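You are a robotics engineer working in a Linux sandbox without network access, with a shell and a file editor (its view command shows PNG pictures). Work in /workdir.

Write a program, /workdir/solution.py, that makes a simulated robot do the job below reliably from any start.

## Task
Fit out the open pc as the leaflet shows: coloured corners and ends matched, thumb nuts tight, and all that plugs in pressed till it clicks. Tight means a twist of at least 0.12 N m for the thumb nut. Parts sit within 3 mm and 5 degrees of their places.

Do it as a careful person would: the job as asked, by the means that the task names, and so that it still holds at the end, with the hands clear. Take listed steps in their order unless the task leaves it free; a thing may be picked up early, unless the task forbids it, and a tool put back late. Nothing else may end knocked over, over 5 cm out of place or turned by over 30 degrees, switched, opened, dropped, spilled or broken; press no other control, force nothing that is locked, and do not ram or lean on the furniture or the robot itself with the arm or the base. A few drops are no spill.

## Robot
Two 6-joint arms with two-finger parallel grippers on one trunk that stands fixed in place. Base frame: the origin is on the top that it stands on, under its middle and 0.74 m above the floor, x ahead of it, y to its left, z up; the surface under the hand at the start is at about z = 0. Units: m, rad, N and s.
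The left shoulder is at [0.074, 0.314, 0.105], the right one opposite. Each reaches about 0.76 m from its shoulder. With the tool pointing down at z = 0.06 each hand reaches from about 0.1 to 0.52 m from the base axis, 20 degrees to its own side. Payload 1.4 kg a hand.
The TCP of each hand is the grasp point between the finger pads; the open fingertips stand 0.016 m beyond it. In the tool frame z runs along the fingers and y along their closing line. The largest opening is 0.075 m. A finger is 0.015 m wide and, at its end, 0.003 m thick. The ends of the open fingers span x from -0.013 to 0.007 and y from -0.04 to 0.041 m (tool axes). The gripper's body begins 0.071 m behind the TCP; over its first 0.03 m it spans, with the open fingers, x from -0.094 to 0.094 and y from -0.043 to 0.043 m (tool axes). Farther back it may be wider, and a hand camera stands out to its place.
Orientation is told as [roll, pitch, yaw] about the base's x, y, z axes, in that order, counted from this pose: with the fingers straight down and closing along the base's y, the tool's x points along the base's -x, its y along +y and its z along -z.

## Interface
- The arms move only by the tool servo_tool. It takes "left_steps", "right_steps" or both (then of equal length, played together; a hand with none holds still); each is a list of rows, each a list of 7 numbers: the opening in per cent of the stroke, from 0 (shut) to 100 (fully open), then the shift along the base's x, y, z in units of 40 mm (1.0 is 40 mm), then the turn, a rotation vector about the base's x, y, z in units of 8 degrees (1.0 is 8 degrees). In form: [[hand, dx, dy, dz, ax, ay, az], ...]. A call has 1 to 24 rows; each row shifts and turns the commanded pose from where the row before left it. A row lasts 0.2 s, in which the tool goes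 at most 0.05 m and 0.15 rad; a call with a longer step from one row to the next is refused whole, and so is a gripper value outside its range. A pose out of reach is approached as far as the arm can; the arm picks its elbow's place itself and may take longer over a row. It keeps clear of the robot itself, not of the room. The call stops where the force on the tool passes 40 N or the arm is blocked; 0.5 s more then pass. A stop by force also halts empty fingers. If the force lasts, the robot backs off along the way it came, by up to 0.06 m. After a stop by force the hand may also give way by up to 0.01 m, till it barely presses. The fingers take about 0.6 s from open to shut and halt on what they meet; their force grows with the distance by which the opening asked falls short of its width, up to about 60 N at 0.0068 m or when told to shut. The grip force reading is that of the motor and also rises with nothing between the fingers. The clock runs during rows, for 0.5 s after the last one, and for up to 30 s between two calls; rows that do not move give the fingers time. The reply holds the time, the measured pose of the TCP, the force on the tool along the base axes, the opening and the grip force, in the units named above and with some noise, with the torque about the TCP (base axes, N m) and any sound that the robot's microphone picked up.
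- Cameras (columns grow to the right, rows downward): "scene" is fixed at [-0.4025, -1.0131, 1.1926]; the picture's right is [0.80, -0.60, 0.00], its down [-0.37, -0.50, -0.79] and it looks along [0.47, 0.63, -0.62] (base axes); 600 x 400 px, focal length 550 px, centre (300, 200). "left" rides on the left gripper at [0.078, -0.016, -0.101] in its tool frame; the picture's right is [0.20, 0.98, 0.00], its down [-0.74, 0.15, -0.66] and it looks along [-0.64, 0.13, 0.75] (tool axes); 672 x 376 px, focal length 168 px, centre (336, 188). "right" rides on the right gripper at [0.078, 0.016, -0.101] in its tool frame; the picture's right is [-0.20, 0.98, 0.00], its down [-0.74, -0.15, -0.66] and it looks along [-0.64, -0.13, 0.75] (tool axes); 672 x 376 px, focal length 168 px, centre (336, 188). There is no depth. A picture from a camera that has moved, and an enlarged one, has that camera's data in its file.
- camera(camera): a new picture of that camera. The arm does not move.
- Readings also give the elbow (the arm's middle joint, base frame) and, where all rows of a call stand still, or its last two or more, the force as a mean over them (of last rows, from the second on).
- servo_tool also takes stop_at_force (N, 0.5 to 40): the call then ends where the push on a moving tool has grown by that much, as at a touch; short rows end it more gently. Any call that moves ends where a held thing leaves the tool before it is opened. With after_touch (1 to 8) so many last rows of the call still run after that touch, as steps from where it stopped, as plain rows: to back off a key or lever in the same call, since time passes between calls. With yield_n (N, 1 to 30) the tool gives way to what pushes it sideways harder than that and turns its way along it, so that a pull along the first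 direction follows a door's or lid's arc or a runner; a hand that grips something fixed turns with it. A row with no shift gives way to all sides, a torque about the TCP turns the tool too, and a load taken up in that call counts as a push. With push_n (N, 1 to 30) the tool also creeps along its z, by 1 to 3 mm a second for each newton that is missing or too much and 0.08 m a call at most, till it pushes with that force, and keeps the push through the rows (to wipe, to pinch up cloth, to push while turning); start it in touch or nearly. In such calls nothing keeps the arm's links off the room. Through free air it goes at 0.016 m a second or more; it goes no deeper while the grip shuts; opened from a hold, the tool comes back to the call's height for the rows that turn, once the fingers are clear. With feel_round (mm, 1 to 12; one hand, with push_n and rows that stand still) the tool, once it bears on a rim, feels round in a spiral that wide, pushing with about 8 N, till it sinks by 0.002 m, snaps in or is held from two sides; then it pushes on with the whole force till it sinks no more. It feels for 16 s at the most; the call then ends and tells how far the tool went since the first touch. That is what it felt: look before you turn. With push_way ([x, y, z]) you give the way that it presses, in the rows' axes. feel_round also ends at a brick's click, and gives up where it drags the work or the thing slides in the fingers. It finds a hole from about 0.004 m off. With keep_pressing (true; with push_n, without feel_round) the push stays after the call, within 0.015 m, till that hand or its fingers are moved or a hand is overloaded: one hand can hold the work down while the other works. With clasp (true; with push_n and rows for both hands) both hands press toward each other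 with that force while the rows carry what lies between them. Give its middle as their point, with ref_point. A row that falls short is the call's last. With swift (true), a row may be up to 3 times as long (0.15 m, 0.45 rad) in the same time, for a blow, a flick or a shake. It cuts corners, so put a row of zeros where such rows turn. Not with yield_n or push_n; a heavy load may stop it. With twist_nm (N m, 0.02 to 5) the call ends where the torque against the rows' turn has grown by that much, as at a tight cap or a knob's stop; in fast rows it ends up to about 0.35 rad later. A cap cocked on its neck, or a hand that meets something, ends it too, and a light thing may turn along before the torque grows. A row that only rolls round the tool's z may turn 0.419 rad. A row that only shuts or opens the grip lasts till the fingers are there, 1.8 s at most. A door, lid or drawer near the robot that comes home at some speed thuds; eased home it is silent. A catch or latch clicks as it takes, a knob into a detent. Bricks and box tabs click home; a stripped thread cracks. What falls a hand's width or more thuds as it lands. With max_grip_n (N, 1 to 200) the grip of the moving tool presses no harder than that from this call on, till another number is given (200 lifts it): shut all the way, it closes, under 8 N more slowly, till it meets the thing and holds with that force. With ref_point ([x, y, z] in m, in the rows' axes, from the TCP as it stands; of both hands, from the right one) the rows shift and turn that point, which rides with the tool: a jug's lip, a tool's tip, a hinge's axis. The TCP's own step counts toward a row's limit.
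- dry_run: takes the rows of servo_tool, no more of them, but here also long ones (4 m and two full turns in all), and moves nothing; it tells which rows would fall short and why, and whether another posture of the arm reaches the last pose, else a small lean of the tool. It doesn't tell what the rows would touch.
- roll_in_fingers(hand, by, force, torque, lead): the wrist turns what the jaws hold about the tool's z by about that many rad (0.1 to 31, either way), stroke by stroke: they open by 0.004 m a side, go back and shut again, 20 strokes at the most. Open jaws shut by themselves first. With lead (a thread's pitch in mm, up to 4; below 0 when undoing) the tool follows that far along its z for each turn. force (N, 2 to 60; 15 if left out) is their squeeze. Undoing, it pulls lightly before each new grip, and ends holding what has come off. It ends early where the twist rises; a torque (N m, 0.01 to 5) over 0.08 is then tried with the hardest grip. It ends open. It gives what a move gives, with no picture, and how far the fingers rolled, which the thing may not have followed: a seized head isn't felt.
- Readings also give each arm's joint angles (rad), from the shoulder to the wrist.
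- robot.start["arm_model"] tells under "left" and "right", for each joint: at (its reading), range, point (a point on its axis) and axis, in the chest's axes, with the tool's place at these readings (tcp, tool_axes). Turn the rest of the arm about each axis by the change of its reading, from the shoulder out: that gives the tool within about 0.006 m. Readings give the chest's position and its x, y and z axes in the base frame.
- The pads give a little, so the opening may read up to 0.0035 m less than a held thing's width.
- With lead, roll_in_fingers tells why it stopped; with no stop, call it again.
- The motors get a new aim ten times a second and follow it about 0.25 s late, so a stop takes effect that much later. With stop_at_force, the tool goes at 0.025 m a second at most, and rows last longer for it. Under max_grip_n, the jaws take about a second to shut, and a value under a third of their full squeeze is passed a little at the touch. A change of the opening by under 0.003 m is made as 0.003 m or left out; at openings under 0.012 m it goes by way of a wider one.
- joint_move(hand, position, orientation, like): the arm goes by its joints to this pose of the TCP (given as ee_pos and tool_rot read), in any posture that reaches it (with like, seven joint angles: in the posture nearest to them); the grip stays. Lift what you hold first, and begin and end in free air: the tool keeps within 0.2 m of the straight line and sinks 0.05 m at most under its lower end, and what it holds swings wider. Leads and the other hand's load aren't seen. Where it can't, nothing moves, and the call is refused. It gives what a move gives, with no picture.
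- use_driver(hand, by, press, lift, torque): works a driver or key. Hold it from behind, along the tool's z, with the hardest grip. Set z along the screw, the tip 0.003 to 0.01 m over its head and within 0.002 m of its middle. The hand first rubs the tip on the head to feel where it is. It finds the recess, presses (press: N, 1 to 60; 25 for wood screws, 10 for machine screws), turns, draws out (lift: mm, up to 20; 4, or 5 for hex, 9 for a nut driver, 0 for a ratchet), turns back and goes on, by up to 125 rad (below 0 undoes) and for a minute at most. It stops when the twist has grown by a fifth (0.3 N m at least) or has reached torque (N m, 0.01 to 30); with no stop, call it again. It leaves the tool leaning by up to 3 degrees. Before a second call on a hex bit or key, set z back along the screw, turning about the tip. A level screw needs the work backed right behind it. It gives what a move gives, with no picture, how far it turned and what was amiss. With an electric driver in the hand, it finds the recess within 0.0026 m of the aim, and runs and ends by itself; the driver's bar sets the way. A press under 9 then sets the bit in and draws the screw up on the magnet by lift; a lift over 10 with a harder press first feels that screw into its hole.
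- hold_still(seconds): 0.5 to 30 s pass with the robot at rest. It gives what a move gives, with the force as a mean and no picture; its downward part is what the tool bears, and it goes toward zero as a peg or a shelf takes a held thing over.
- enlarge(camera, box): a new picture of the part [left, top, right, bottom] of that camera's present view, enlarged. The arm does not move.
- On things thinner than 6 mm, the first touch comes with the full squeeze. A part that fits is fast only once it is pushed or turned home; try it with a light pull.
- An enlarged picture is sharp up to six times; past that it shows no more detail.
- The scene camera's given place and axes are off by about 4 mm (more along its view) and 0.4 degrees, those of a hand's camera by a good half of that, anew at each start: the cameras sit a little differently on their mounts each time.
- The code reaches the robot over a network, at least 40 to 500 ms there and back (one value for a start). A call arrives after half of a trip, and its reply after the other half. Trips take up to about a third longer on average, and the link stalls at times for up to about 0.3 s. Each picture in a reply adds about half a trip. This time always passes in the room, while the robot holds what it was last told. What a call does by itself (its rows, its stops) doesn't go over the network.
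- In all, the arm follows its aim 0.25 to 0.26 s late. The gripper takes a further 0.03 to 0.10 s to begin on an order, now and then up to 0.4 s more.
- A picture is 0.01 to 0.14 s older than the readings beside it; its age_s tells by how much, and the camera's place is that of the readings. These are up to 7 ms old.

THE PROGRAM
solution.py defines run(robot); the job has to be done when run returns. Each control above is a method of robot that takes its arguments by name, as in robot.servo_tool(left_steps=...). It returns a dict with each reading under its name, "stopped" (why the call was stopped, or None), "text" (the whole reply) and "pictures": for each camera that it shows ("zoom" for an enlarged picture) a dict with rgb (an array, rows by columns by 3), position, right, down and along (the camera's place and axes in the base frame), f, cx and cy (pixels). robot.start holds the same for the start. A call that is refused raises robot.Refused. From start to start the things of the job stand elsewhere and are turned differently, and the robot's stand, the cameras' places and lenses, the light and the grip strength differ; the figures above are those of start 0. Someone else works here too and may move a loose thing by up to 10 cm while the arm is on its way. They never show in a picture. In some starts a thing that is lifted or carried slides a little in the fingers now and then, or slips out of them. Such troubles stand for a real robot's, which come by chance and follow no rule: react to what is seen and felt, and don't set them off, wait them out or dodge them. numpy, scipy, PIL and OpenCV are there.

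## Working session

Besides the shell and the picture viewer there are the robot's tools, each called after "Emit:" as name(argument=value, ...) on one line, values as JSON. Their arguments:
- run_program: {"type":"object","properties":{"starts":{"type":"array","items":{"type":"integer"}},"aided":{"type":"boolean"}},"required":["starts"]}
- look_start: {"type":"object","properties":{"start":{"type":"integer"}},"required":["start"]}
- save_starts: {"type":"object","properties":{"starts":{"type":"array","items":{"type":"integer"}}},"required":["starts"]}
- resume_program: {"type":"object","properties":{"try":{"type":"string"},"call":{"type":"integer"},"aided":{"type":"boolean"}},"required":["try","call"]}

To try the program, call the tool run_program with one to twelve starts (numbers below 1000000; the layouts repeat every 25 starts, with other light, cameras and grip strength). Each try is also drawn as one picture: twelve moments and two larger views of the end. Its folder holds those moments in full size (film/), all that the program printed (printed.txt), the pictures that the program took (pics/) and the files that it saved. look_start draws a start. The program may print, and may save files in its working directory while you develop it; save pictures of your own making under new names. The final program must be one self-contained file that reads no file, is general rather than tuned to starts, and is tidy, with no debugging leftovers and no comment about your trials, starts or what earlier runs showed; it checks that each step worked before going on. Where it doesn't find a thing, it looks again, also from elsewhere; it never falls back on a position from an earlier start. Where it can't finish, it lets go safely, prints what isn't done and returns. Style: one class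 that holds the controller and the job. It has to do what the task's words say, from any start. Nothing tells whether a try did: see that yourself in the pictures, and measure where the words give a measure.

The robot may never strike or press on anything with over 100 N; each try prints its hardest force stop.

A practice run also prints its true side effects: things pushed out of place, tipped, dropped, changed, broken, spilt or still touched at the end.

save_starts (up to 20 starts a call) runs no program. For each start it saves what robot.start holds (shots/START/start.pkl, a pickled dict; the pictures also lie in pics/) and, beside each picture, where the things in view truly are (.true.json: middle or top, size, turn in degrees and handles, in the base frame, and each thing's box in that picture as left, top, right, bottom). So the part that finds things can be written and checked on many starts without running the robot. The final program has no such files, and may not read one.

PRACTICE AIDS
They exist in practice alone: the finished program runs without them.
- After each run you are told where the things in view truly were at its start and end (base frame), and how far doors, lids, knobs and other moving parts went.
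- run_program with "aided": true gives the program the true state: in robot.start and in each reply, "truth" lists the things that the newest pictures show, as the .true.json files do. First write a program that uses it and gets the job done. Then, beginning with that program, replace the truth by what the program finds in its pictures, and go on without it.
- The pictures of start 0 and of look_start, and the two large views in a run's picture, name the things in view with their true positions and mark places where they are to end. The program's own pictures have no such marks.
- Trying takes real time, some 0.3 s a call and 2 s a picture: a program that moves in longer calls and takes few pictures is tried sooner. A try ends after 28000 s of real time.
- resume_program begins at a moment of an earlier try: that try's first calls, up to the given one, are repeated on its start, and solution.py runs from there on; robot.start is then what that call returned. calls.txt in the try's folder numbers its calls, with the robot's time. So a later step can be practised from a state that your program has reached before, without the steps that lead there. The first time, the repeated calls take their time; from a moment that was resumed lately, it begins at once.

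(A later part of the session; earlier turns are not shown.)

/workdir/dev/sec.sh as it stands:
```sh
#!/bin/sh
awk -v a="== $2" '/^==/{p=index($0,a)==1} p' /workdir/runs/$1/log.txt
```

Emit:
run_program(starts=[74,75,76,77,78,79,80,81,82,83,84,85])

```text
start 74: the program ran to its end; ended at 3665 s after 1565 calls; force stops 0; side effects: none; picture: runs/047_start74/film.png
truly, at the start (base frame, m): processor middle [0.262, 0.13, 0.023], turned -93.0 degrees; large heat sink middle [0.4, 0.141, 0.018], turned -93.0 degrees; white case fan middle [0.253, 0.024, 0.036], turned -93.0 degrees; power supply middle [0.498, 0.15, 0.028], turned 0.0 degrees; thumb nut middle [0.614, 0.093, 0.008], turned 51.0 degrees; thumb nut middle [0.434, 0.034, 0.008], turned -148.0 degrees; thumb nut middle [0.503, 0.337, 0.008], turned 148.0 degrees; thumb nut middle [0.159, 0.256, 0.008], turned 117.0 degrees; red cooler fan middle [0.051, 0.118, 0.008], turned 6.0 degrees; small heat sink middle [0.38, 0.037, 0.01], turned 170.0 degrees; memory module middle [0.175, 0.637, 0.029], turned -91.0 degrees; memory module middle [0.219, 0.636, 0.029], turned -91.0 degrees; graphics card middle [0.315, 0.636, 0.043], turned -91.0 degrees; network card middle [0.122, 0.583, 0.011], turned -15.0 degrees; disk drive middle [0.363, 0.635, 0.046], turned -91.0 degrees; disk drive middle [0.409, 0.634, 0.046], turned -91.0 degrees
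truly, at the end (base frame, m): large heat sink middle [0.417, 0.416, 0.041], turned -89.0 degrees; white case fan middle [0.417, 0.493, 0.04], turned 0.0 degrees; power supply middle [0.425, 0.27, 0.034], turned 90.0 degrees; thumb nut middle [0.38, 0.453, 0.049], turned 112.0 degrees; thumb nut middle [0.455, 0.378, 0.049], turned -56.0 degrees; thumb nut middle [0.38, 0.378, 0.049], turned 121.0 degrees; thumb nut middle [0.455, 0.453, 0.049], turned -148.0 degrees; red cooler fan middle [0.417, 0.416, 0.059], turned -90.0 degrees; small heat sink middle [0.289, 0.337, 0.023], turned -90.0 degrees; memory module middle [0.389, 0.35, 0.033], turned 0.0 degrees; memory module middle [0.389, 0.324, 0.033], turned 0.0 degrees; graphics card middle [0.337, 0.44, 0.046], turned -90.0 degrees; network card middle [0.285, 0.468, 0.042], turned -90.0 degrees; disk drive middle [0.316, 0.252, 0.044], turned 0.0 degrees; disk drive middle [0.316, 0.288, 0.044], turned 0.0 degrees; number pad middle [0.366, -0.29, 0.008], turned -90.0 degrees
RESULT 0.0:44 1.0:51 2.0:116 2.1:143 2.2:116 2.3:169 3.0:79 4.0:50 5.0:51 6.0:104 6.1:101 7.0:97 8.0:52 9.0:105 9.1:98 10.0:67 calls 1565 time 3665 cpu 155

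start 75: the program ran to its end; ended at 3157 s after 1459 calls; force stops 0; side effects: none; picture: runs/047_start75/film.png
truly, at the start (base frame, m): processor middle [0.266, -0.085, 0.023], turned -94.0 degrees; large heat sink middle [0.41, -0.112, 0.018], turned -90.0 degrees; power supply middle [0.502, -0.119, 0.028], turned -2.0 degrees; thumb nut middle [0.201, 0.102, 0.008], turned 88.0 degrees; thumb nut middle [0.42, -0.264, 0.008], turned -79.0 degrees; thumb nut middle [0.107, 0.056, 0.008], turned -118.0 degrees; thumb nut middle [0.215, -0.149, 0.011], turned -163.0 degrees; small heat sink middle [0.383, -0.207, 0.01], turned -91.0 degrees; memory module middle [0.212, 0.428, 0.029], turned -93.0 degrees; memory module middle [0.256, 0.425, 0.029], turned -93.0 degrees; graphics card middle [0.352, 0.421, 0.043], turned -93.0 degrees; network card middle [0.573, 0.384, 0.006], turned 8.0 degrees; disk drive middle [0.4, 0.418, 0.046], turned -93.0 degrees; disk drive middle [0.445, 0.415, 0.046], turned -93.0 degrees; plus key cap middle [0.424, -0.331, 0.006], turned -82.0 degrees; num lock key cap middle [0.348, -0.334, 0.006], turned -108.0 degrees
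truly, at the end (base frame, m): large heat sink middle [0.418, 0.167, 0.041], turned -90.0 degrees; white case fan middle [0.417, 0.244, 0.04], turned 0.0 degrees; power supply middle [0.426, 0.021, 0.034], turned -90.0 degrees; thumb nut middle [0.455, 0.204, 0.049], turned 124.0 degrees; thumb nut middle [0.38, 0.203, 0.049], turned 168.0 degrees; thumb nut middle [0.456, 0.129, 0.049], turned 126.0 degrees; thumb nut middle [0.381, 0.128, 0.049], turned 30.0 degrees; red cooler fan middle [0.418, 0.167, 0.059], turned -180.0 degrees; small heat sink middle [0.29, 0.088, 0.023], turned -90.0 degrees; memory module middle [0.39, 0.075, 0.033], turned 0.0 degrees; memory module middle [0.39, 0.101, 0.032], turned 0.0 degrees; graphics card middle [0.338, 0.19, 0.046], turned -90.0 degrees; network card middle [0.286, 0.219, 0.042], turned -90.0 degrees; disk drive middle [0.317, 0.003, 0.044], turned 0.0 degrees; disk drive middle [0.317, 0.039, 0.044], turned 1.0 degrees; two key cap middle [0.276, -0.442, 0.006], turned -108.0 degrees
RESULT 0.0:47 1.0:58 2.0:173/1 2.1:116 2.2:115 2.3:144 3.0:84 4.0:46 5.0:53 6.0:48 6.1:101 7.0:114 8.0:47 9.0:51 9.1:72 10.0:64 calls 1459 time 3157 cpu 144

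start 76: the program ran to its end; ended at 3462 s after 1644 calls; force stops 0; side effects: none; picture: runs/047_start76/film.png
truly, at the start (base frame, m): processor middle [0.268, -0.392, 0.023], turned -93.0 degrees; large heat sink middle [0.151, -0.414, 0.018], turned 149.0 degrees; white case fan middle [0.259, -0.498, 0.036], turned -93.0 degrees; power supply middle [0.531, -0.41, 0.028], turned 94.0 degrees; thumb nut middle [0.397, -0.433, 0.008], turned 21.0 degrees; thumb nut middle [0.188, -0.262, 0.008], turned 24.0 degrees; thumb nut middle [0.187, -0.015, 0.008], turned 88.0 degrees; thumb nut middle [0.332, -0.406, 0.016], turned 81.0 degrees; red cooler fan middle [0.533, -0.504, 0.008], turned 179.0 degrees; small heat sink middle [0.392, -0.381, 0.01], turned 135.0 degrees; memory module middle [0.206, 0.185, 0.029], turned -104.0 degrees; memory module middle [0.248, 0.174, 0.029], turned -104.0 degrees; graphics card middle [0.342, 0.151, 0.043], turned -104.0 degrees; network card middle [0.291, 0.26, 0.017], turned -78.0 degrees; disk drive middle [0.388, 0.138, 0.046], turned -104.0 degrees; disk drive middle [0.433, 0.127, 0.046], turned -104.0 degrees
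truly, at the end (base frame, m): large heat sink middle [0.416, -0.087, 0.041], turned 90.0 degrees; white case fan middle [0.417, -0.009, 0.04], turned -1.0 degrees; power supply middle [0.423, -0.231, 0.034], turned 90.0 degrees; thumb nut middle [0.379, -0.049, 0.049], turned -56.0 degrees; thumb nut middle [0.379, -0.124, 0.049], turned 15.0 degrees; thumb nut middle [0.454, -0.124, 0.049], turned -99.0 degrees; thumb nut middle [0.454, -0.049, 0.049], turned -8.0 degrees; red cooler fan middle [0.416, -0.087, 0.059], turned 180.0 degrees; small heat sink middle [0.288, -0.163, 0.023], turned 90.0 degrees; memory module middle [0.388, -0.177, 0.032], turned 0.0 degrees; memory module middle [0.387, -0.151, 0.033], turned 0.0 degrees; graphics card middle [0.337, -0.061, 0.046], turned -90.0 degrees; network card middle [0.285, -0.032, 0.042], turned -91.0 degrees; disk drive middle [0.314, -0.213, 0.044], turned 0.0 degrees; disk drive middle [0.313, -0.249, 0.044], turned -1.0 degrees; purple usb lead middle [0.212, 0.46, 0.003]
RESULT 0.0:43 1.0:49 2.0:125 2.1:138 2.2:147 2.3:127 3.0:57 4.0:48 5.0:56 6.0:156 6.1:129/1 7.0:89 8.0:92 9.0:102 9.1:108 10.0:53 calls 1644 time 3462 cpu 186

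start 77: the program ran to its end; ended at 4030 s after 1597 calls; force stops 0; side effects: none; picture: runs/047_start77/film.png
truly, at the start (base frame, m): processor middle [0.261, -0.154, 0.023], turned -90.0 degrees; large heat sink middle [0.401, -0.177, 0.018], turned -83.0 degrees; white case fan middle [0.257, -0.26, 0.036], turned -90.0 degrees; power supply middle [0.635, -0.216, 0.028], turned -10.0 degrees; thumb nut middle [0.179, 0.059, 0.008], turned -43.0 degrees; thumb nut middle [0.121, -0.033, 0.008], turned -115.0 degrees; thumb nut middle [0.384, -0.319, 0.008], turned -4.0 degrees; thumb nut middle [0.496, -0.151, 0.008], turned -138.0 degrees; red cooler fan middle [0.516, -0.278, 0.008], turned 139.0 degrees; small heat sink middle [0.187, -0.155, 0.01], turned -164.0 degrees; memory module middle [0.257, 0.367, 0.029], turned -97.0 degrees; memory module middle [0.301, 0.362, 0.029], turned -97.0 degrees; graphics card middle [0.512, 0.139, 0.008], turned 89.0 degrees; network card middle [0.198, 0.318, 0.006], turned 78.0 degrees; disk drive middle [0.444, 0.344, 0.046], turned -97.0 degrees; disk drive middle [0.489, 0.338, 0.046], turned -97.0 degrees
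truly, at the end (base frame, m): large heat sink middle [0.418, 0.118, 0.041], turned -90.0 degrees; white case fan middle [0.416, 0.195, 0.04], turned 1.0 degrees; power supply middle [0.426, -0.027, 0.034], turned -89.0 degrees; thumb nut middle [0.455, 0.08, 0.049], turned 85.0 degrees; thumb nut middle [0.454, 0.155, 0.049], turned -147.0 degrees; thumb nut middle [0.379, 0.154, 0.049], turned -56.0 degrees; thumb nut middle [0.38, 0.079, 0.049], turned 23.0 degrees; red cooler fan middle [0.418, 0.118, 0.059], turned 0.0 degrees; small heat sink middle [0.29, 0.038, 0.023], turned -90.0 degrees; memory module middle [0.39, 0.026, 0.033], turned 1.0 degrees; memory module middle [0.39, 0.052, 0.033], turned 1.0 degrees; graphics card middle [0.337, 0.141, 0.046], turned -90.0 degrees; network card middle [0.285, 0.169, 0.042], turned -90.0 degrees; disk drive middle [0.317, -0.011, 0.044], turned 1.0 degrees; disk drive middle [0.317, -0.047, 0.044], turned 1.0 degrees; three key cap middle [0.279, -0.436, 0.006], turned -68.0 degrees
RESULT 0.0:40 1.0:51 2.0:109 2.1:214/1 2.2:118 2.3:126 3.0:80 4.0:53 5.0:49 6.0:135 6.1:50 7.0:75 8.0:186/1 9.0:70/1 9.1:57 10.0:61 calls 1597 time 4030 cpu 184

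start 78: the program ran to its end; ended at 3167 s after 1430 calls; force stops 0; side effects: none; picture: runs/047_start78/film.png
truly, at the start (base frame, m): processor middle [0.252, -0.049, 0.023], turned -93.0 degrees; large heat sink middle [0.415, -0.079, 0.018], turned -102.0 degrees; white case fan middle [0.242, -0.154, 0.036], turned -93.0 degrees; power supply middle [0.619, -0.14, 0.028], turned 2.0 degrees; thumb nut middle [0.307, -0.214, 0.012], turned -130.0 degrees; thumb nut middle [0.17, -0.036, 0.008], turned -68.0 degrees; thumb nut middle [0.145, -0.172, 0.008], turned 17.0 degrees; thumb nut middle [0.204, -0.271, 0.008], turned 94.0 degrees; red cooler fan middle [0.123, 0.119, 0.008], turned -161.0 degrees; small heat sink middle [0.384, -0.201, 0.01], turned -121.0 degrees; memory module middle [0.307, 0.491, 0.029], turned -87.0 degrees; memory module middle [0.351, 0.493, 0.029], turned -87.0 degrees; graphics card middle [0.236, 0.392, 0.008], turned -14.0 degrees; network card middle [0.181, 0.483, 0.006], turned 180.0 degrees; disk drive middle [0.494, 0.501, 0.046], turned -87.0 degrees; disk drive middle [0.54, 0.504, 0.046], turned -87.0 degrees
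truly, at the end (base frame, m): large heat sink middle [0.417, 0.217, 0.041], turned -90.0 degrees; white case fan middle [0.416, 0.294, 0.04], turned 0.0 degrees; power supply middle [0.425, 0.072, 0.034], turned -90.0 degrees; thumb nut middle [0.38, 0.178, 0.049], turned 85.0 degrees; thumb nut middle [0.454, 0.254, 0.049], turned 79.0 degrees; thumb nut middle [0.455, 0.179, 0.049], turned -121.0 degrees; thumb nut middle [0.379, 0.253, 0.049], turned 34.0 degrees; red cooler fan middle [0.417, 0.217, 0.059], turned -1.0 degrees; small heat sink middle [0.289, 0.137, 0.023], turned -90.0 degrees; memory module middle [0.389, 0.125, 0.032], turned 0.0 degrees; memory module middle [0.389, 0.151, 0.033], turned 0.0 degrees; graphics card middle [0.337, 0.24, 0.046], turned -90.0 degrees; network card middle [0.285, 0.269, 0.042], turned -91.0 degrees; disk drive middle [0.316, 0.088, 0.044], turned 1.0 degrees; disk drive middle [0.316, 0.052, 0.044], turned 0.0 degrees; two key cap middle [0.276, -0.392, 0.006], turned -108.0 degrees
RESULT 0.0:54 1.0:49 2.0:102 2.1:107 2.2:126 2.3:126 3.0:49 4.0:73 5.0:59 6.0:42 6.1:49 7.0:121 8.0:88 9.0:46 9.1:111 10.0:104 calls 1430 time 3167 cpu 138

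start 79: the program ran to its end; ended at 4130 s after 1886 calls; force stops 0; side effects: none; picture: runs/047_start79/film.png
truly, at the start (base frame, m): processor middle [0.261, -0.054, 0.023], turned -90.0 degrees; large heat sink middle [0.396, -0.079, 0.018], turned -86.0 degrees; white case fan middle [0.257, -0.16, 0.036], turned -90.0 degrees; power supply middle [0.58, -0.166, 0.028], turned -128.0 degrees; thumb nut middle [0.122, 0.147, 0.008], turned -135.0 degrees; thumb nut middle [0.198, -0.246, 0.008], turned 167.0 degrees; thumb nut middle [0.138, -0.188, 0.008], turned 29.0 degrees; thumb nut middle [0.5, -0.077, 0.008], turned -67.0 degrees; red cooler fan middle [0.097, -0.069, 0.008], turned 23.0 degrees; small heat sink middle [0.377, -0.196, 0.01], turned -99.0 degrees; memory module middle [0.273, 0.416, 0.029], turned -88.0 degrees; memory module middle [0.317, 0.417, 0.029], turned -88.0 degrees; graphics card middle [0.413, 0.421, 0.043], turned -88.0 degrees; network card middle [0.17, 0.375, 0.006], turned 111.0 degrees; disk drive middle [0.461, 0.422, 0.046], turned -88.0 degrees; disk drive middle [0.507, 0.423, 0.046], turned -88.0 degrees
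truly, at the end (base frame, m): large heat sink middle [0.417, 0.215, 0.041], turned -90.0 degrees; white case fan middle [0.419, 0.293, 0.04], turned 0.0 degrees; power supply middle [0.426, 0.07, 0.034], turned -90.0 degrees; thumb nut middle [0.122, 0.147, 0.008], turned -135.0 degrees; thumb nut middle [0.381, 0.178, 0.049], turned -65.0 degrees; thumb nut middle [0.456, 0.253, 0.049], turned 106.0 degrees; thumb nut middle [0.456, 0.178, 0.049], turned -151.0 degrees; red cooler fan middle [0.417, 0.215, 0.059], turned 90.0 degrees; small heat sink middle [0.29, 0.137, 0.023], turned -90.0 degrees; memory module middle [0.391, 0.124, 0.032], turned 0.0 degrees; memory module middle [0.391, 0.15, 0.032], turned 0.0 degrees; graphics card middle [0.338, 0.24, 0.046], turned -90.0 degrees; network card middle [0.286, 0.268, 0.042], turned -91.0 degrees; disk drive middle [0.316, 0.088, 0.044], turned 0.0 degrees; disk drive middle [0.316, 0.052, 0.044], turned 0.0 degrees; two key cap middle [0.276, -0.392, 0.006], turned -108.0 degrees
RESULT 0.0:68 1.0:48 2.0:131 2.1:109 2.2:CAP 2.3:97 3.0:46 4.0:88 5.0:50 6.0:46 6.1:50 7.0:94 8.0:77/1 9.0:78 9.1:52 10.0:290/2 calls 1887 time 4130 cpu 230

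start 80: the program ran to its end; ended at 4335 s after 1696 calls; force stops 0; side effects: none; picture: runs/047_start80/film.png
truly, at the start (base frame, m): processor middle [0.261, -0.154, 0.023], turned -90.0 degrees; large heat sink middle [0.41, -0.164, 0.018], turned -90.0 degrees; power supply middle [0.504, -0.137, 0.028], turned -1.0 degrees; thumb nut middle [0.212, 0.003, 0.008], turned -167.0 degrees; thumb nut middle [0.196, -0.245, 0.008], turned 156.0 degrees; thumb nut middle [0.166, 0.084, 0.008], turned -144.0 degrees; red cooler fan middle [0.486, -0.264, 0.008], turned 127.0 degrees; small heat sink middle [0.116, -0.149, 0.01], turned 83.0 degrees; memory module middle [0.271, 0.36, 0.029], turned -89.0 degrees; memory module middle [0.315, 0.36, 0.029], turned -89.0 degrees; graphics card middle [0.182, 0.182, 0.008], turned -12.0 degrees; network card middle [0.171, 0.36, 0.006], turned -108.0 degrees; disk drive middle [0.459, 0.362, 0.046], turned -89.0 degrees; disk drive middle [0.505, 0.363, 0.046], turned -89.0 degrees; slotted foam holder middle [0.389, 0.361, 0.014], turned -89.0 degrees; plus key cap middle [0.424, -0.381, 0.006], turned -82.0 degrees
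truly, at the end (base frame, m): large heat sink middle [0.416, 0.114, 0.041], turned -91.0 degrees; white case fan middle [0.417, 0.193, 0.04], turned 0.0 degrees; power supply middle [0.423, -0.03, 0.034], turned -90.0 degrees; thumb nut middle [0.38, 0.153, 0.049], turned 66.0 degrees; thumb nut middle [0.454, 0.077, 0.049], turned 137.0 degrees; thumb nut middle [0.455, 0.152, 0.049], turned 129.0 degrees; thumb nut middle [0.379, 0.078, 0.049], turned 96.0 degrees; red cooler fan middle [0.416, 0.114, 0.059], turned -1.0 degrees; small heat sink middle [0.289, 0.038, 0.023], turned 89.0 degrees; memory module middle [0.388, 0.024, 0.033], turned 0.0 degrees; memory module middle [0.389, 0.05, 0.033], turned 0.0 degrees; graphics card middle [0.337, 0.14, 0.046], turned -90.0 degrees; network card middle [0.285, 0.169, 0.042], turned -91.0 degrees; disk drive middle [0.314, -0.012, 0.044], turned -1.0 degrees; disk drive middle [0.314, -0.048, 0.044], turned 0.0 degrees; three key cap middle [0.279, -0.436, 0.006], turned -68.0 degrees
RESULT 0.0:105 1.0:53 2.0:173 2.1:225/1 2.2:148 2.3:134 3.0:86 4.0:44 5.0:61 6.0:84 6.1:51 7.0:122 8.0:76 9.0:54 9.1:76 10.0:79/1 calls 1696 time 4335 cpu 175

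start 81: the program ran to its end; ended at 3913 s after 1710 calls; force stops 0; side effects: none; picture: runs/047_start81/film.png
truly, at the start (base frame, m): processor middle [0.193, -0.212, 0.023], turned -85.0 degrees; large heat sink middle [0.083, -0.114, 0.018], turned 165.0 degrees; white case fan middle [0.198, -0.318, 0.036], turned -85.0 degrees; power supply middle [0.462, -0.195, 0.028], turned -5.0 degrees; thumb nut middle [0.494, -0.275, 0.008], turned -21.0 degrees; thumb nut middle [0.564, -0.289, 0.008], turned -13.0 degrees; thumb nut middle [0.203, 0.1, 0.008], turned -128.0 degrees; thumb nut middle [0.591, -0.342, 0.008], turned 178.0 degrees; red cooler fan middle [0.445, -0.356, 0.008], turned -80.0 degrees; small heat sink middle [0.613, -0.242, 0.01], turned -179.0 degrees; memory module middle [0.27, 0.326, 0.029], turned -92.0 degrees; memory module middle [0.314, 0.325, 0.029], turned -92.0 degrees; graphics card middle [0.504, 0.417, 0.013], turned -178.0 degrees; network card middle [0.165, 0.296, 0.006], turned 63.0 degrees; disk drive middle [0.457, 0.319, 0.046], turned -92.0 degrees; disk drive middle [0.503, 0.317, 0.046], turned -92.0 degrees
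truly, at the end (base frame, m): large heat sink middle [0.418, 0.065, 0.041], turned -91.0 degrees; white case fan middle [0.418, 0.143, 0.04], turned 0.0 degrees; power supply middle [0.424, -0.081, 0.034], turned -90.0 degrees; thumb nut middle [0.455, 0.102, 0.049], turned -97.0 degrees; thumb nut middle [0.38, 0.102, 0.049], turned -60.0 degrees; thumb nut middle [0.455, 0.027, 0.049], turned -147.0 degrees; thumb nut middle [0.38, 0.027, 0.049], turned 34.0 degrees; red cooler fan middle [0.418, 0.065, 0.059], turned 89.0 degrees; small heat sink middle [0.29, -0.013, 0.023], turned -90.0 degrees; memory module middle [0.39, -0.026, 0.033], turned 0.0 degrees; memory module middle [0.39, 0.0, 0.032], turned 0.0 degrees; graphics card middle [0.338, 0.09, 0.046], turned -90.0 degrees; network card middle [0.286, 0.118, 0.042], turned -90.0 degrees; disk drive middle [0.316, -0.062, 0.044], turned 0.0 degrees; disk drive middle [0.316, -0.098, 0.044], turned 0.0 degrees; one key cap middle [0.279, -0.436, 0.006], turned -71.0 degrees
RESULT 0.0:46 1.0:52 2.0:231/1 2.1:110 2.2:136 2.3:364/2 3.0:89 4.0:49 5.0:52 6.0:48 6.1:51 7.0:86 8.0:102 9.0:51 9.1:60 10.0:60 calls 1710 time 3913 cpu 165

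start 82: the program ran to its end; ended at 4332 s after 1958 calls; force stops 2, the hardest at 40 N; side effects: none; picture: runs/047_start82/film.png
truly, at the start (base frame, m): processor middle [0.233, -0.183, 0.023], turned -91.0 degrees; large heat sink middle [0.41, -0.173, 0.018], turned -89.0 degrees; white case fan middle [0.228, -0.289, 0.036], turned -91.0 degrees; power supply middle [0.499, -0.144, 0.028], turned -1.0 degrees; thumb nut middle [0.473, -0.292, 0.008], turned 169.0 degrees; thumb nut middle [0.389, -0.315, 0.008], turned 65.0 degrees; thumb nut middle [0.218, 0.016, 0.008], turned 81.0 degrees; thumb nut middle [0.555, -0.255, 0.008], turned 145.0 degrees; red cooler fan middle [0.03, -0.161, 0.008], turned -100.0 degrees; small heat sink middle [0.652, -0.289, 0.01], turned 68.0 degrees; memory module middle [0.229, 0.372, 0.029], turned -85.0 degrees; memory module middle [0.273, 0.376, 0.029], turned -85.0 degrees; graphics card middle [0.452, 0.276, 0.008], turned 15.0 degrees; network card middle [0.176, 0.371, 0.011], turned -22.0 degrees; disk drive middle [0.416, 0.388, 0.046], turned -85.0 degrees; disk drive middle [0.462, 0.391, 0.046], turned -85.0 degrees
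truly, at the end (base frame, m): large heat sink middle [0.412, 0.115, 0.041], turned -92.0 degrees; white case fan middle [0.416, 0.193, 0.04], turned -2.0 degrees; power supply middle [0.414, -0.03, 0.034], turned -93.0 degrees; thumb nut middle [0.374, 0.079, 0.049], turned 32.0 degrees; thumb nut middle [0.452, 0.151, 0.049], turned 36.0 degrees; thumb nut middle [0.449, 0.076, 0.049], turned -65.0 degrees; thumb nut middle [0.377, 0.154, 0.049], turned -59.0 degrees; red cooler fan middle [0.412, 0.115, 0.059], turned 178.0 degrees; small heat sink middle [0.282, 0.042, 0.023], turned -92.0 degrees; memory module middle [0.38, 0.025, 0.033], turned -2.0 degrees; memory module middle [0.174, -0.046, 0.004], turned -90.0 degrees; graphics card middle [0.334, 0.143, 0.046], turned -92.0 degrees; network card middle [0.283, 0.173, 0.042], turned -94.0 degrees; disk drive middle [0.306, -0.008, 0.044], turned -2.0 degrees; disk drive middle [0.304, -0.044, 0.044], turned -2.0 degrees; one key cap middle [0.279, -0.386, 0.006], turned -71.0 degrees
RESULT 0.0:97 1.0:63 2.0:129 2.1:135 2.2:121 2.3:137 3.0:83 4.0:135/1 5.0:53 6.0:CAP 6.1:50 7.0:118 8.0:105 9.0:51 9.1:54 10.0:62 calls 1959 time 4332 cpu 169

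start 83: the program ran to its end; ended at 3525 s after 1606 calls; force stops 0; side effects: none; picture: runs/047_start83/film.png
truly, at the start (base frame, m): processor middle [0.262, -0.252, 0.023], turned -90.0 degrees; large heat sink middle [0.403, -0.254, 0.018], turned -86.0 degrees; white case fan middle [0.259, -0.358, 0.036], turned -90.0 degrees; power supply middle [0.539, -0.342, 0.028], turned 19.0 degrees; thumb nut middle [0.216, -0.017, 0.008], turned -169.0 degrees; thumb nut middle [0.075, -0.11, 0.008], turned 80.0 degrees; thumb nut middle [0.368, -0.415, 0.008], turned 121.0 degrees; red cooler fan middle [0.444, -0.378, 0.008], turned -74.0 degrees; small heat sink middle [0.485, -0.46, 0.01], turned 113.0 degrees; memory module middle [0.262, 0.27, 0.029], turned -92.0 degrees; memory module middle [0.306, 0.268, 0.029], turned -92.0 degrees; graphics card middle [0.392, 0.35, 0.04], turned 81.0 degrees; network card middle [0.166, 0.202, 0.006], turned 174.0 degrees; disk drive middle [0.45, 0.262, 0.046], turned -92.0 degrees; disk drive middle [0.496, 0.26, 0.046], turned -92.0 degrees; slotted foam holder middle [0.38, 0.265, 0.014], turned -92.0 degrees
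truly, at the end (base frame, m): large heat sink middle [0.417, 0.016, 0.041], turned -89.0 degrees; white case fan middle [0.417, 0.093, 0.04], turned 0.0 degrees; power supply middle [0.425, -0.129, 0.034], turned 90.0 degrees; thumb nut middle [0.38, -0.022, 0.049], turned -24.0 degrees; thumb nut middle [0.455, 0.053, 0.049], turned -56.0 degrees; thumb nut middle [0.455, -0.022, 0.049], turned -57.0 degrees; thumb nut middle [0.38, 0.053, 0.049], turned -58.0 degrees; red cooler fan middle [0.417, 0.016, 0.059], turned -90.0 degrees; small heat sink middle [0.289, -0.062, 0.023], turned 90.0 degrees; memory module middle [0.39, -0.075, 0.033], turned 0.0 degrees; memory module middle [0.389, -0.049, 0.035], turned 0.0 degrees; graphics card middle [0.337, 0.04, 0.046], turned -90.0 degrees; network card middle [0.285, 0.069, 0.042], turned -90.0 degrees; disk drive middle [0.315, -0.111, 0.044], turned 0.0 degrees; disk drive middle [0.315, -0.147, 0.044], turned 0.0 degrees; one key cap middle [0.279, -0.486, 0.006], turned -71.0 degrees
RESULT 0.0:40 1.0:47 2.0:142 2.1:135 2.2:124 2.3:137 3.0:51 4.0:47 5.0:55 6.0:237/1 6.1:84 7.0:106 8.0:93/1 9.0:58 9.1:64 10.0:63 calls 1606 time 3525 cpu 158

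start 84: the program ran to its end; ended at 3262 s after 1456 calls; force stops 0; side effects: none; picture: runs/047_start84/film.png
truly, at the start (base frame, m): processor middle [0.261, -0.054, 0.023], turned -90.0 degrees; large heat sink middle [0.403, -0.056, 0.018], turned -76.0 degrees; white case fan middle [0.257, -0.16, 0.036], turned -90.0 degrees; power supply middle [0.5, -0.187, 0.028], turned -144.0 degrees; thumb nut middle [0.094, 0.061, 0.008], turned 141.0 degrees; thumb nut middle [0.154, -0.222, 0.008], turned -89.0 degrees; thumb nut middle [0.152, 0.096, 0.008], turned -112.0 degrees; thumb nut middle [0.189, 0.022, 0.008], turned 13.0 degrees; red cooler fan middle [0.178, -0.131, 0.008], turned 178.0 degrees; small heat sink middle [0.394, -0.19, 0.01], turned -74.0 degrees; memory module middle [0.172, 0.441, 0.029], turned -83.0 degrees; memory module middle [0.216, 0.447, 0.029], turned -83.0 degrees; graphics card middle [0.454, 0.545, 0.008], turned 132.0 degrees; network card middle [0.111, 0.486, 0.006], turned 114.0 degrees; disk drive middle [0.359, 0.465, 0.046], turned -83.0 degrees; disk drive middle [0.405, 0.471, 0.046], turned -83.0 degrees
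truly, at the end (base frame, m): large heat sink middle [0.416, 0.217, 0.041], turned -89.0 degrees; white case fan middle [0.416, 0.294, 0.04], turned 0.0 degrees; power supply middle [0.425, 0.071, 0.034], turned -89.0 degrees; thumb nut middle [0.454, 0.179, 0.049], turned 118.0 degrees; thumb nut middle [0.379, 0.253, 0.049], turned -148.0 degrees; thumb nut middle [0.379, 0.178, 0.049], turned 29.0 degrees; red cooler fan middle [0.416, 0.217, 0.059], turned -90.0 degrees; small heat sink middle [0.289, 0.137, 0.023], turned -90.0 degrees; memory module middle [0.389, 0.125, 0.032], turned 0.0 degrees; memory module middle [0.39, 0.151, 0.033], turned 0.0 degrees; graphics card middle [0.336, 0.24, 0.046], turned -90.0 degrees; network card middle [0.284, 0.268, 0.042], turned -91.0 degrees; disk drive middle [0.316, 0.052, 0.044], turned 0.0 degrees; disk drive middle [0.315, 0.088, 0.044], turned 0.0 degrees; two key cap middle [0.276, -0.392, 0.006], turned -108.0 degrees; slotted foam holder middle [0.29, 0.456, 0.014], turned -83.0 degrees
RESULT 0.0:121/2 1.0:53 2.0:98 2.1:114 2.2:160 2.3:128 3.0:43 4.0:38 5.0:53 6.0:46 6.1:114 7.0:93 8.0:104 9.0:49 9.1:55 10.0:62 calls 1456 time 3262 cpu 158

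start 85: the program ran to its end; ended at 3539 s after 1580 calls; force stops 0; side effects: none; picture: runs/047_start85/film.png
truly, at the start (base frame, m): processor middle [0.261, -0.054, 0.023], turned -90.0 degrees; large heat sink middle [0.405, -0.037, 0.018], turned -88.0 degrees; white case fan middle [0.257, -0.16, 0.036], turned -90.0 degrees; power supply middle [0.503, -0.06, 0.028], turned 0.0 degrees; thumb nut middle [0.368, -0.126, 0.008], turned -108.0 degrees; thumb nut middle [0.1, -0.12, 0.008], turned 43.0 degrees; thumb nut middle [0.157, 0.08, 0.008], turned 75.0 degrees; thumb nut middle [0.178, -0.029, 0.008], turned -91.0 degrees; red cooler fan middle [0.41, -0.219, 0.008], turned 70.0 degrees; small heat sink middle [0.427, -0.134, 0.01], turned -43.0 degrees; memory module middle [0.147, 0.48, 0.029], turned -100.0 degrees; memory module middle [0.19, 0.472, 0.029], turned -100.0 degrees; graphics card middle [0.284, 0.455, 0.043], turned -100.0 degrees; network card middle [0.428, 0.459, 0.01], turned -87.0 degrees; disk drive middle [0.332, 0.446, 0.046], turned -100.0 degrees; disk drive middle [0.377, 0.438, 0.046], turned -100.0 degrees
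truly, at the end (base frame, m): large heat sink middle [0.417, 0.216, 0.041], turned -90.0 degrees; white case fan middle [0.417, 0.293, 0.04], turned 0.0 degrees; power supply middle [0.425, 0.07, 0.034], turned -90.0 degrees; thumb nut middle [0.38, 0.178, 0.049], turned 55.0 degrees; thumb nut middle [0.455, 0.178, 0.049], turned -57.0 degrees; thumb nut middle [0.38, 0.253, 0.049], turned -26.0 degrees; thumb nut middle [0.455, 0.253, 0.049], turned 82.0 degrees; red cooler fan middle [0.417, 0.216, 0.059], turned -180.0 degrees; small heat sink middle [0.29, 0.137, 0.023], turned -90.0 degrees; memory module middle [0.39, 0.15, 0.033], turned 0.0 degrees; memory module middle [0.389, 0.124, 0.033], turned 0.0 degrees; graphics card middle [0.338, 0.24, 0.046], turned -90.0 degrees; network card middle [0.285, 0.268, 0.042], turned -90.0 degrees; disk drive middle [0.316, 0.052, 0.044], turned 0.0 degrees; disk drive middle [0.316, 0.088, 0.044], turned 1.0 degrees; slotted foam holder middle [0.263, 0.459, 0.014], turned -100.0 degrees
RESULT 0.0:97 1.0:49 2.0:110 2.1:125 2.2:125 2.3:137 3.0:83 4.0:77 5.0:51 6.0:99 6.1:108 7.0:114 8.0:54 9.0:50 9.1:98 10.0:79 calls 1580 time 3539 cpu 146
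```

```bash
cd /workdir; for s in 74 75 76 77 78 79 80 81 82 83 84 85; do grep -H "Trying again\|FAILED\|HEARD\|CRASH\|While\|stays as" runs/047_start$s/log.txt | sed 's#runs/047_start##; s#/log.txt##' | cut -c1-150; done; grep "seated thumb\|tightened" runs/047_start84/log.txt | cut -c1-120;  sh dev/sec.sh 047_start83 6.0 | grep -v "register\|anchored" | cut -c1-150
```

```text
75:Trying again: the thumb nut has shifted in the fingers.
76:Trying again: the left hand could not make out the memory module.
77:Trying again: the thumb nut does not go home.
77:Trying again: the graphics card is not where it was.
77:Trying again: the disk drive is not where it was.
79:Trying again: the thumb nut does not go home.
79:Trying again: the thumb nut does not go home.
79:Trying again: the thumb nut does not go home.
79:FAILED thumb nut Budget('calls')
79:Trying again: the graphics card slipped out of the fingers.
79:Trying again: the power supply does not go home.
79:Trying again: the power supply does not go home.
80:Trying again: the thumb nut does not go home.
80:Trying again: the power supply is not where it was.
81:Trying again: the thumb nut does not go home.
81:Trying again: the thumb nut has shifted in the fingers.
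81:Trying again: the thumb nut has shifted in the fingers.
82:Trying again: the right arm was held up (stopped in row 9 (right hand): the force on the tool passed its limit at 40 N (the readings are from after
82:Trying again: the memory module does not go home.
82:Trying again: the memory module does not go home.
82:FAILED memory module Budget('calls')
83:Trying again: the memory module does not go home.
83:Trying again: the graphics card slipped out of the fingers.
84:Trying again: the seat of the processor could not be made out.
84:Trying again: the seat of the processor could not be made out.
[335] seated thumb nut views 2 found 0.51 [ 0.1 -0.1 -0.5  0.1 -0.1  4.5]
[386] tightened: left -0.3 stops 2
[391] seated thumb nut views 2 found 0.31 [-0.4  0.1 -0.   0.3  0.2 -0.2]
[445] seated thumb nut views 2 found 0.42 [-0.  -0.1  0.3  0.3 -0.5  4.5]
[500] tightened: left -0.4 stops 2
[505] seated thumb nut views 2 found 0.55 [ 0.4 -0.1  0.1  0.1 -0.2 -0.1]
[608] seated thumb nut views 2 found 0.47 [0.8 0.3 0.2 0.1 0.2 4.2]
[661] tightened: left -0.7 stops 2
[665] seated thumb nut views 2 found 0.45 [ 0.   0.2 -0.1  1.1  0.5 -1.3]
[733] seated thumb nut views 2 found 0.46 [-0.6  0.1 -0.2  0.3 -0.1  4.6]
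[789] tightened: left -0.3 stops 2
[793] seated thumb nut views 2 found 0.58 [ 0.7 -0.2  0.2  1.1  0.3 -0.8]
== 6.0 memory module
[894] plan memory module holds [24, 5] ends [8.7 4.2] cost 9.2 left insert
[894] plan memory module holds [24, 4] ends [8.7 4.2] cost 9.2 left insert
[900] inspect memory module found 0.55 merit 0.33 [ 0.1 -0.2  0.2 -0.4 -4.4  1.4] at [303.5 268.1  12.4] rivals 0.28 0.51
[908] load memory module views 1 found 0.55 width 5.9 [-0.3  0.5 -0.  -0.3 -0.7  0.6]
[908] plan memory module holds [1] ends [8.7 4.2] cost 8.7 left insert
[918] load memory module views 2 found 0.50 width 5.9 [ 0.4 -0.4  0.1  0.1  0.1  0.8]
[922] load memory module views 2 found 0.48 width 5.9 [ 0. -0. -0.  0. -0.  0.]
[934] touch [-0.3 -0.3  0.   0.5 -0.5  5.2] F [-2.1  1.4  3.9] 
[936] load memory module views 2 found 0.55 width 5.9 [ 0.  -0.1  0.  -0.  -0.  -0. ]
[936]   seen [-0.3 -0.4  0.2  1.6 -0.3  6. ] height 6.5 F [-2.1  1.4  3.9] rim
[938] felt F [-2.2 -1.2 10.3] {'stopped': None, 'time_s': 2243.3, "left joints allow a turn about the tool's z of": [2.094, -1.222], 'the left tool we
[941] load memory module views 2 found 0.56 width 5.9 [ 0.2 -0.6 -0.2 -0.   0.   0.1]
[941]   seen [-0.1 -0.8  0.3  1.5 -0.4  3.5] height 4.4 F [ 5.1 -6.2  3.1] rim
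[945] load memory module views 2 found 0.55 width 5.9 [ 0.   0.   0.  -0.1  0.   0.1]
[964] touch [-0.2 -0.4  0.   0.5 -0.6  4.7] F [ 2.5 -2.9 -1.3] 
[966] load memory module views 2 found 0.54 width 5.9 [-0.1  0.   0.   0.  -0.  -0.1]
[966]   seen [-0.1 -0.5  0.2  1.2 -0.4  5.1] height 5.7 F [ 2.5 -2.9 -1.3] rim
[968] felt F [-0.2 -3.4 12.4] {'stopped': None, 'time_s': 2307.0, "left joints allow a turn about the tool's z of": [2.967, -1.222], 'the left tool we
[971] load memory module views 2 found 0.58 width 5.9 [ 0.1 -1.6 -0.2 -0.1  0.   0.1]
[971]   seen [-0.2 -1.3  0.4  2.2  0.5  3.3] height 4.8 F [-2.7  2.4 -0.5] rim
[975] load memory module views 2 found 0.60 width 5.9 [ 0.  -0.   0.1  0.   0.   0. ]
[994] touch [-0.3 -0.4 -0.1  0.2  0.1  4.6] F [-0.1 -0.8 -3.2] 
[996] load memory module views 2 found 0.54 width 5.9 [-0.1  0.   0.  -0.  -0.1 -0. ]
[996]   seen [-0.4 -0.4  0.2  1.3 -0.5  5.3] height 5.8 F [-0.1 -0.8 -3.2] rim
[998] felt F [-1.2 -2.9 10. ] {'stopped': None, 'time_s': 2370.5, "left joints allow a turn about the tool's z of": [2.793, -1.222], 'the left tool we
[1001] load memory module views 2 found 0.62 width 5.9 [ 0.  -1.2 -0.   0.  -0.  -0.1]
[1001]   seen [-0.9 -0.9  0.2  1.1 -0.7  2.4] height 3.5 F [-0.1  1.4 -0.8] in
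[1002]    press 8 moved [-2.5  1.  -1.3] F [ 0.7 -0.4  7.3]
[1003]    press 16 moved [-2.7  1.5 -2.6] F [ 2.5 -2.7 15.2]
[1004]    press 22 moved [-3.2  3.  -5.4] F [ 0.7 -1.  19.5]
[1005]    press 27 moved [-3.3  3.8 -6.8] F [-1.   0.1 24.2]
[1006]    press 31 moved [ -3.9   4.1 -11.5] F [ 0.1 -0.8 25.6]
[1007] STOPPED stopped in row 6 (left hand): the arm was blocked; the commanded pose is now the measured one
[1008]    press 35 moved [-0.5 -0.4 -0.7] F [-2.7  3.6 -1.6]
[1008] pressed 35 F [-2.7  3.6 -1.6] silent
[1013] load memory module views 2 found 0.63 width 5.9 [ 0.  -0.2  0.1 -0.1  0.  -0. ]
[1032] touch [-0.3 -0.2 -0.   0.2 -1.3  3.1] F [ 3.4 -3.8 -1.7] 
[1034] load memory module views 2 found 0.57 width 5.9 [-0.1 -1.2 -0.1 -0.1  0.   0.2]
[1034]   seen [-0.3 -1.4  0.3  1.2 -0.4  3.2] height 4.8 F [ 3.4 -3.8 -1.7] rim
[1036] felt F [ 2.5 -0.4 11. ] {'stopped': None, 'time_s': 2447.8, "left joints allow a turn about the tool's z of": [2.269, -1.222], 'the left tool w
[1039] load memory module views 2 found 0.65 width 5.9 [-0.   0.6  0.2  0.  -0.  -0. ]
[1039]   seen [-0.7 -1.3  0.2  0.8 -1.1  2. ] height 3.6 F [ 5.6 -6.7  3.2] in
[1040]    press 8 moved [-0.9  2.5 -1.5] F [ 3.9 -3.6  8.9]
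[1041]    press 16 moved [-1.4  3.  -2.8] F [-0.2 -2.1 13.2]
[1042]    press 22 moved [-1.9  4.4 -4.9] F [ 0.9 -2.2 20.7]
[1043]    press 27 moved [-1.6  5.  -6.3] F [ 2.5 -3.5 25.2]
[1044]    press 31 moved [ -2.2   5.7 -10.9] F [ 1.3 -0.6 27. ]
[1045] STOPPED stopped in row 6 (left hand): the arm was blocked; the commanded pose is now the measured one
[1046]    press 35 moved [ 1.5  1.3 -0.4] F [-4.9  4.5 -1.5]
[1046] pressed 35 F [-4.9  4.5 -1.5] silent
[1051] load memory module views 2 found 0.64 width 5.9 [-0.   0.4  0.   0.  -0.  -0.1]
Trying again: the memory module does not go home.
[1057] plan memory module holds [1] ends [9.  4.3] cost 11.8 left insert
[1062] load memory module views 2 found 0.59 width 5.9 [ 0.3 -0.4  1.1 -1.  -0.1  8.9]
[1062] shown memory module refused found 0.59 choice 0 1.00 0.24 0.18 0.16 0.10 0.06 0.09 0.09 0.15
[1062] plan memory module holds [1] ends [9.2 4.3] cost 10.6 left insert
[1070] load memory module views 2 found 0.49 width 5.9 [-0.4  0.1 -1.1  1.  -0.1 -9.6]
[1075] load memory module views 2 found 0.46 width 5.9 [-0.1 -0.1  0.1 -0.1 -0.1  0.3]
[1089] touch [ 0.   0.1  0.  -0.1 -0.4  5.4] F [-0.2 -0.6  3.8] 
[1091] load memory module views 2 found 0.51 width 5.9 [-0.1 -0.1 -0.  -0.   0.   0.2]
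[1091]   seen [-0.   0.  -0.  -0.4 -0.5  6.3] height 6.3 F [-0.2 -0.6  3.8] rim
[1093] felt F [-0.2  0.   9.9] {'stopped': None, 'time_s': 2561.2, "left joints allow a turn about the tool's z of": [1.92, -1.222], 'the left tool we
[1096] load memory module views 2 found 0.65 width 5.9 [ 0.1 -0.3 -0.1 -0.   0.1  0.1]
[1096]   seen [ 0.1 -0.3  0.1 -0.2 -0.1  2.2] height 2.5 F [-8.3  7.9 -1.9] in
[1097]    press 8 moved [ 0.2  0.4 -0.8] F [-2.   0.6  6.9]
[1098]    press 16 moved [ 0.4  1.1 -2.6] F [-0.6 -1.8 15.5]
[1099]    press 22 moved [-0.1  0.9 -3.7] F [-2.5  0.5 19.5]
[1100]    press 27 moved [-1.1  2.  -6. ] F [-3.7  0.3 24.6]
[1101]    press 31 moved [-1.5  2.3 -9.7] F [-2.3 -1.1 27.5]
[1102]    press 35 moved [ -2.    2.8 -11.7] F [-1.2 -1.  31.1]
[1103] STOPPED stopped in row 4 (left hand): the arm was blocked; the commanded pose is now the measured one
[1104]    press 38 moved [-0.1 -0.7 -0.8] F [ 0.7 -0.2 -0.1]
[1104] pressed 38 F [ 0.7 -0.2 -0.1] silent
[1109] load memory module views 2 found 0.62 width 5.9 [-0.1  0.1  0.1  0.  -0.  -0.1]
[1128] touch [ 0.  -0.3  0.   0.2  0.1  3.8] F [ 1.7 -2.1 -3.2] click
```

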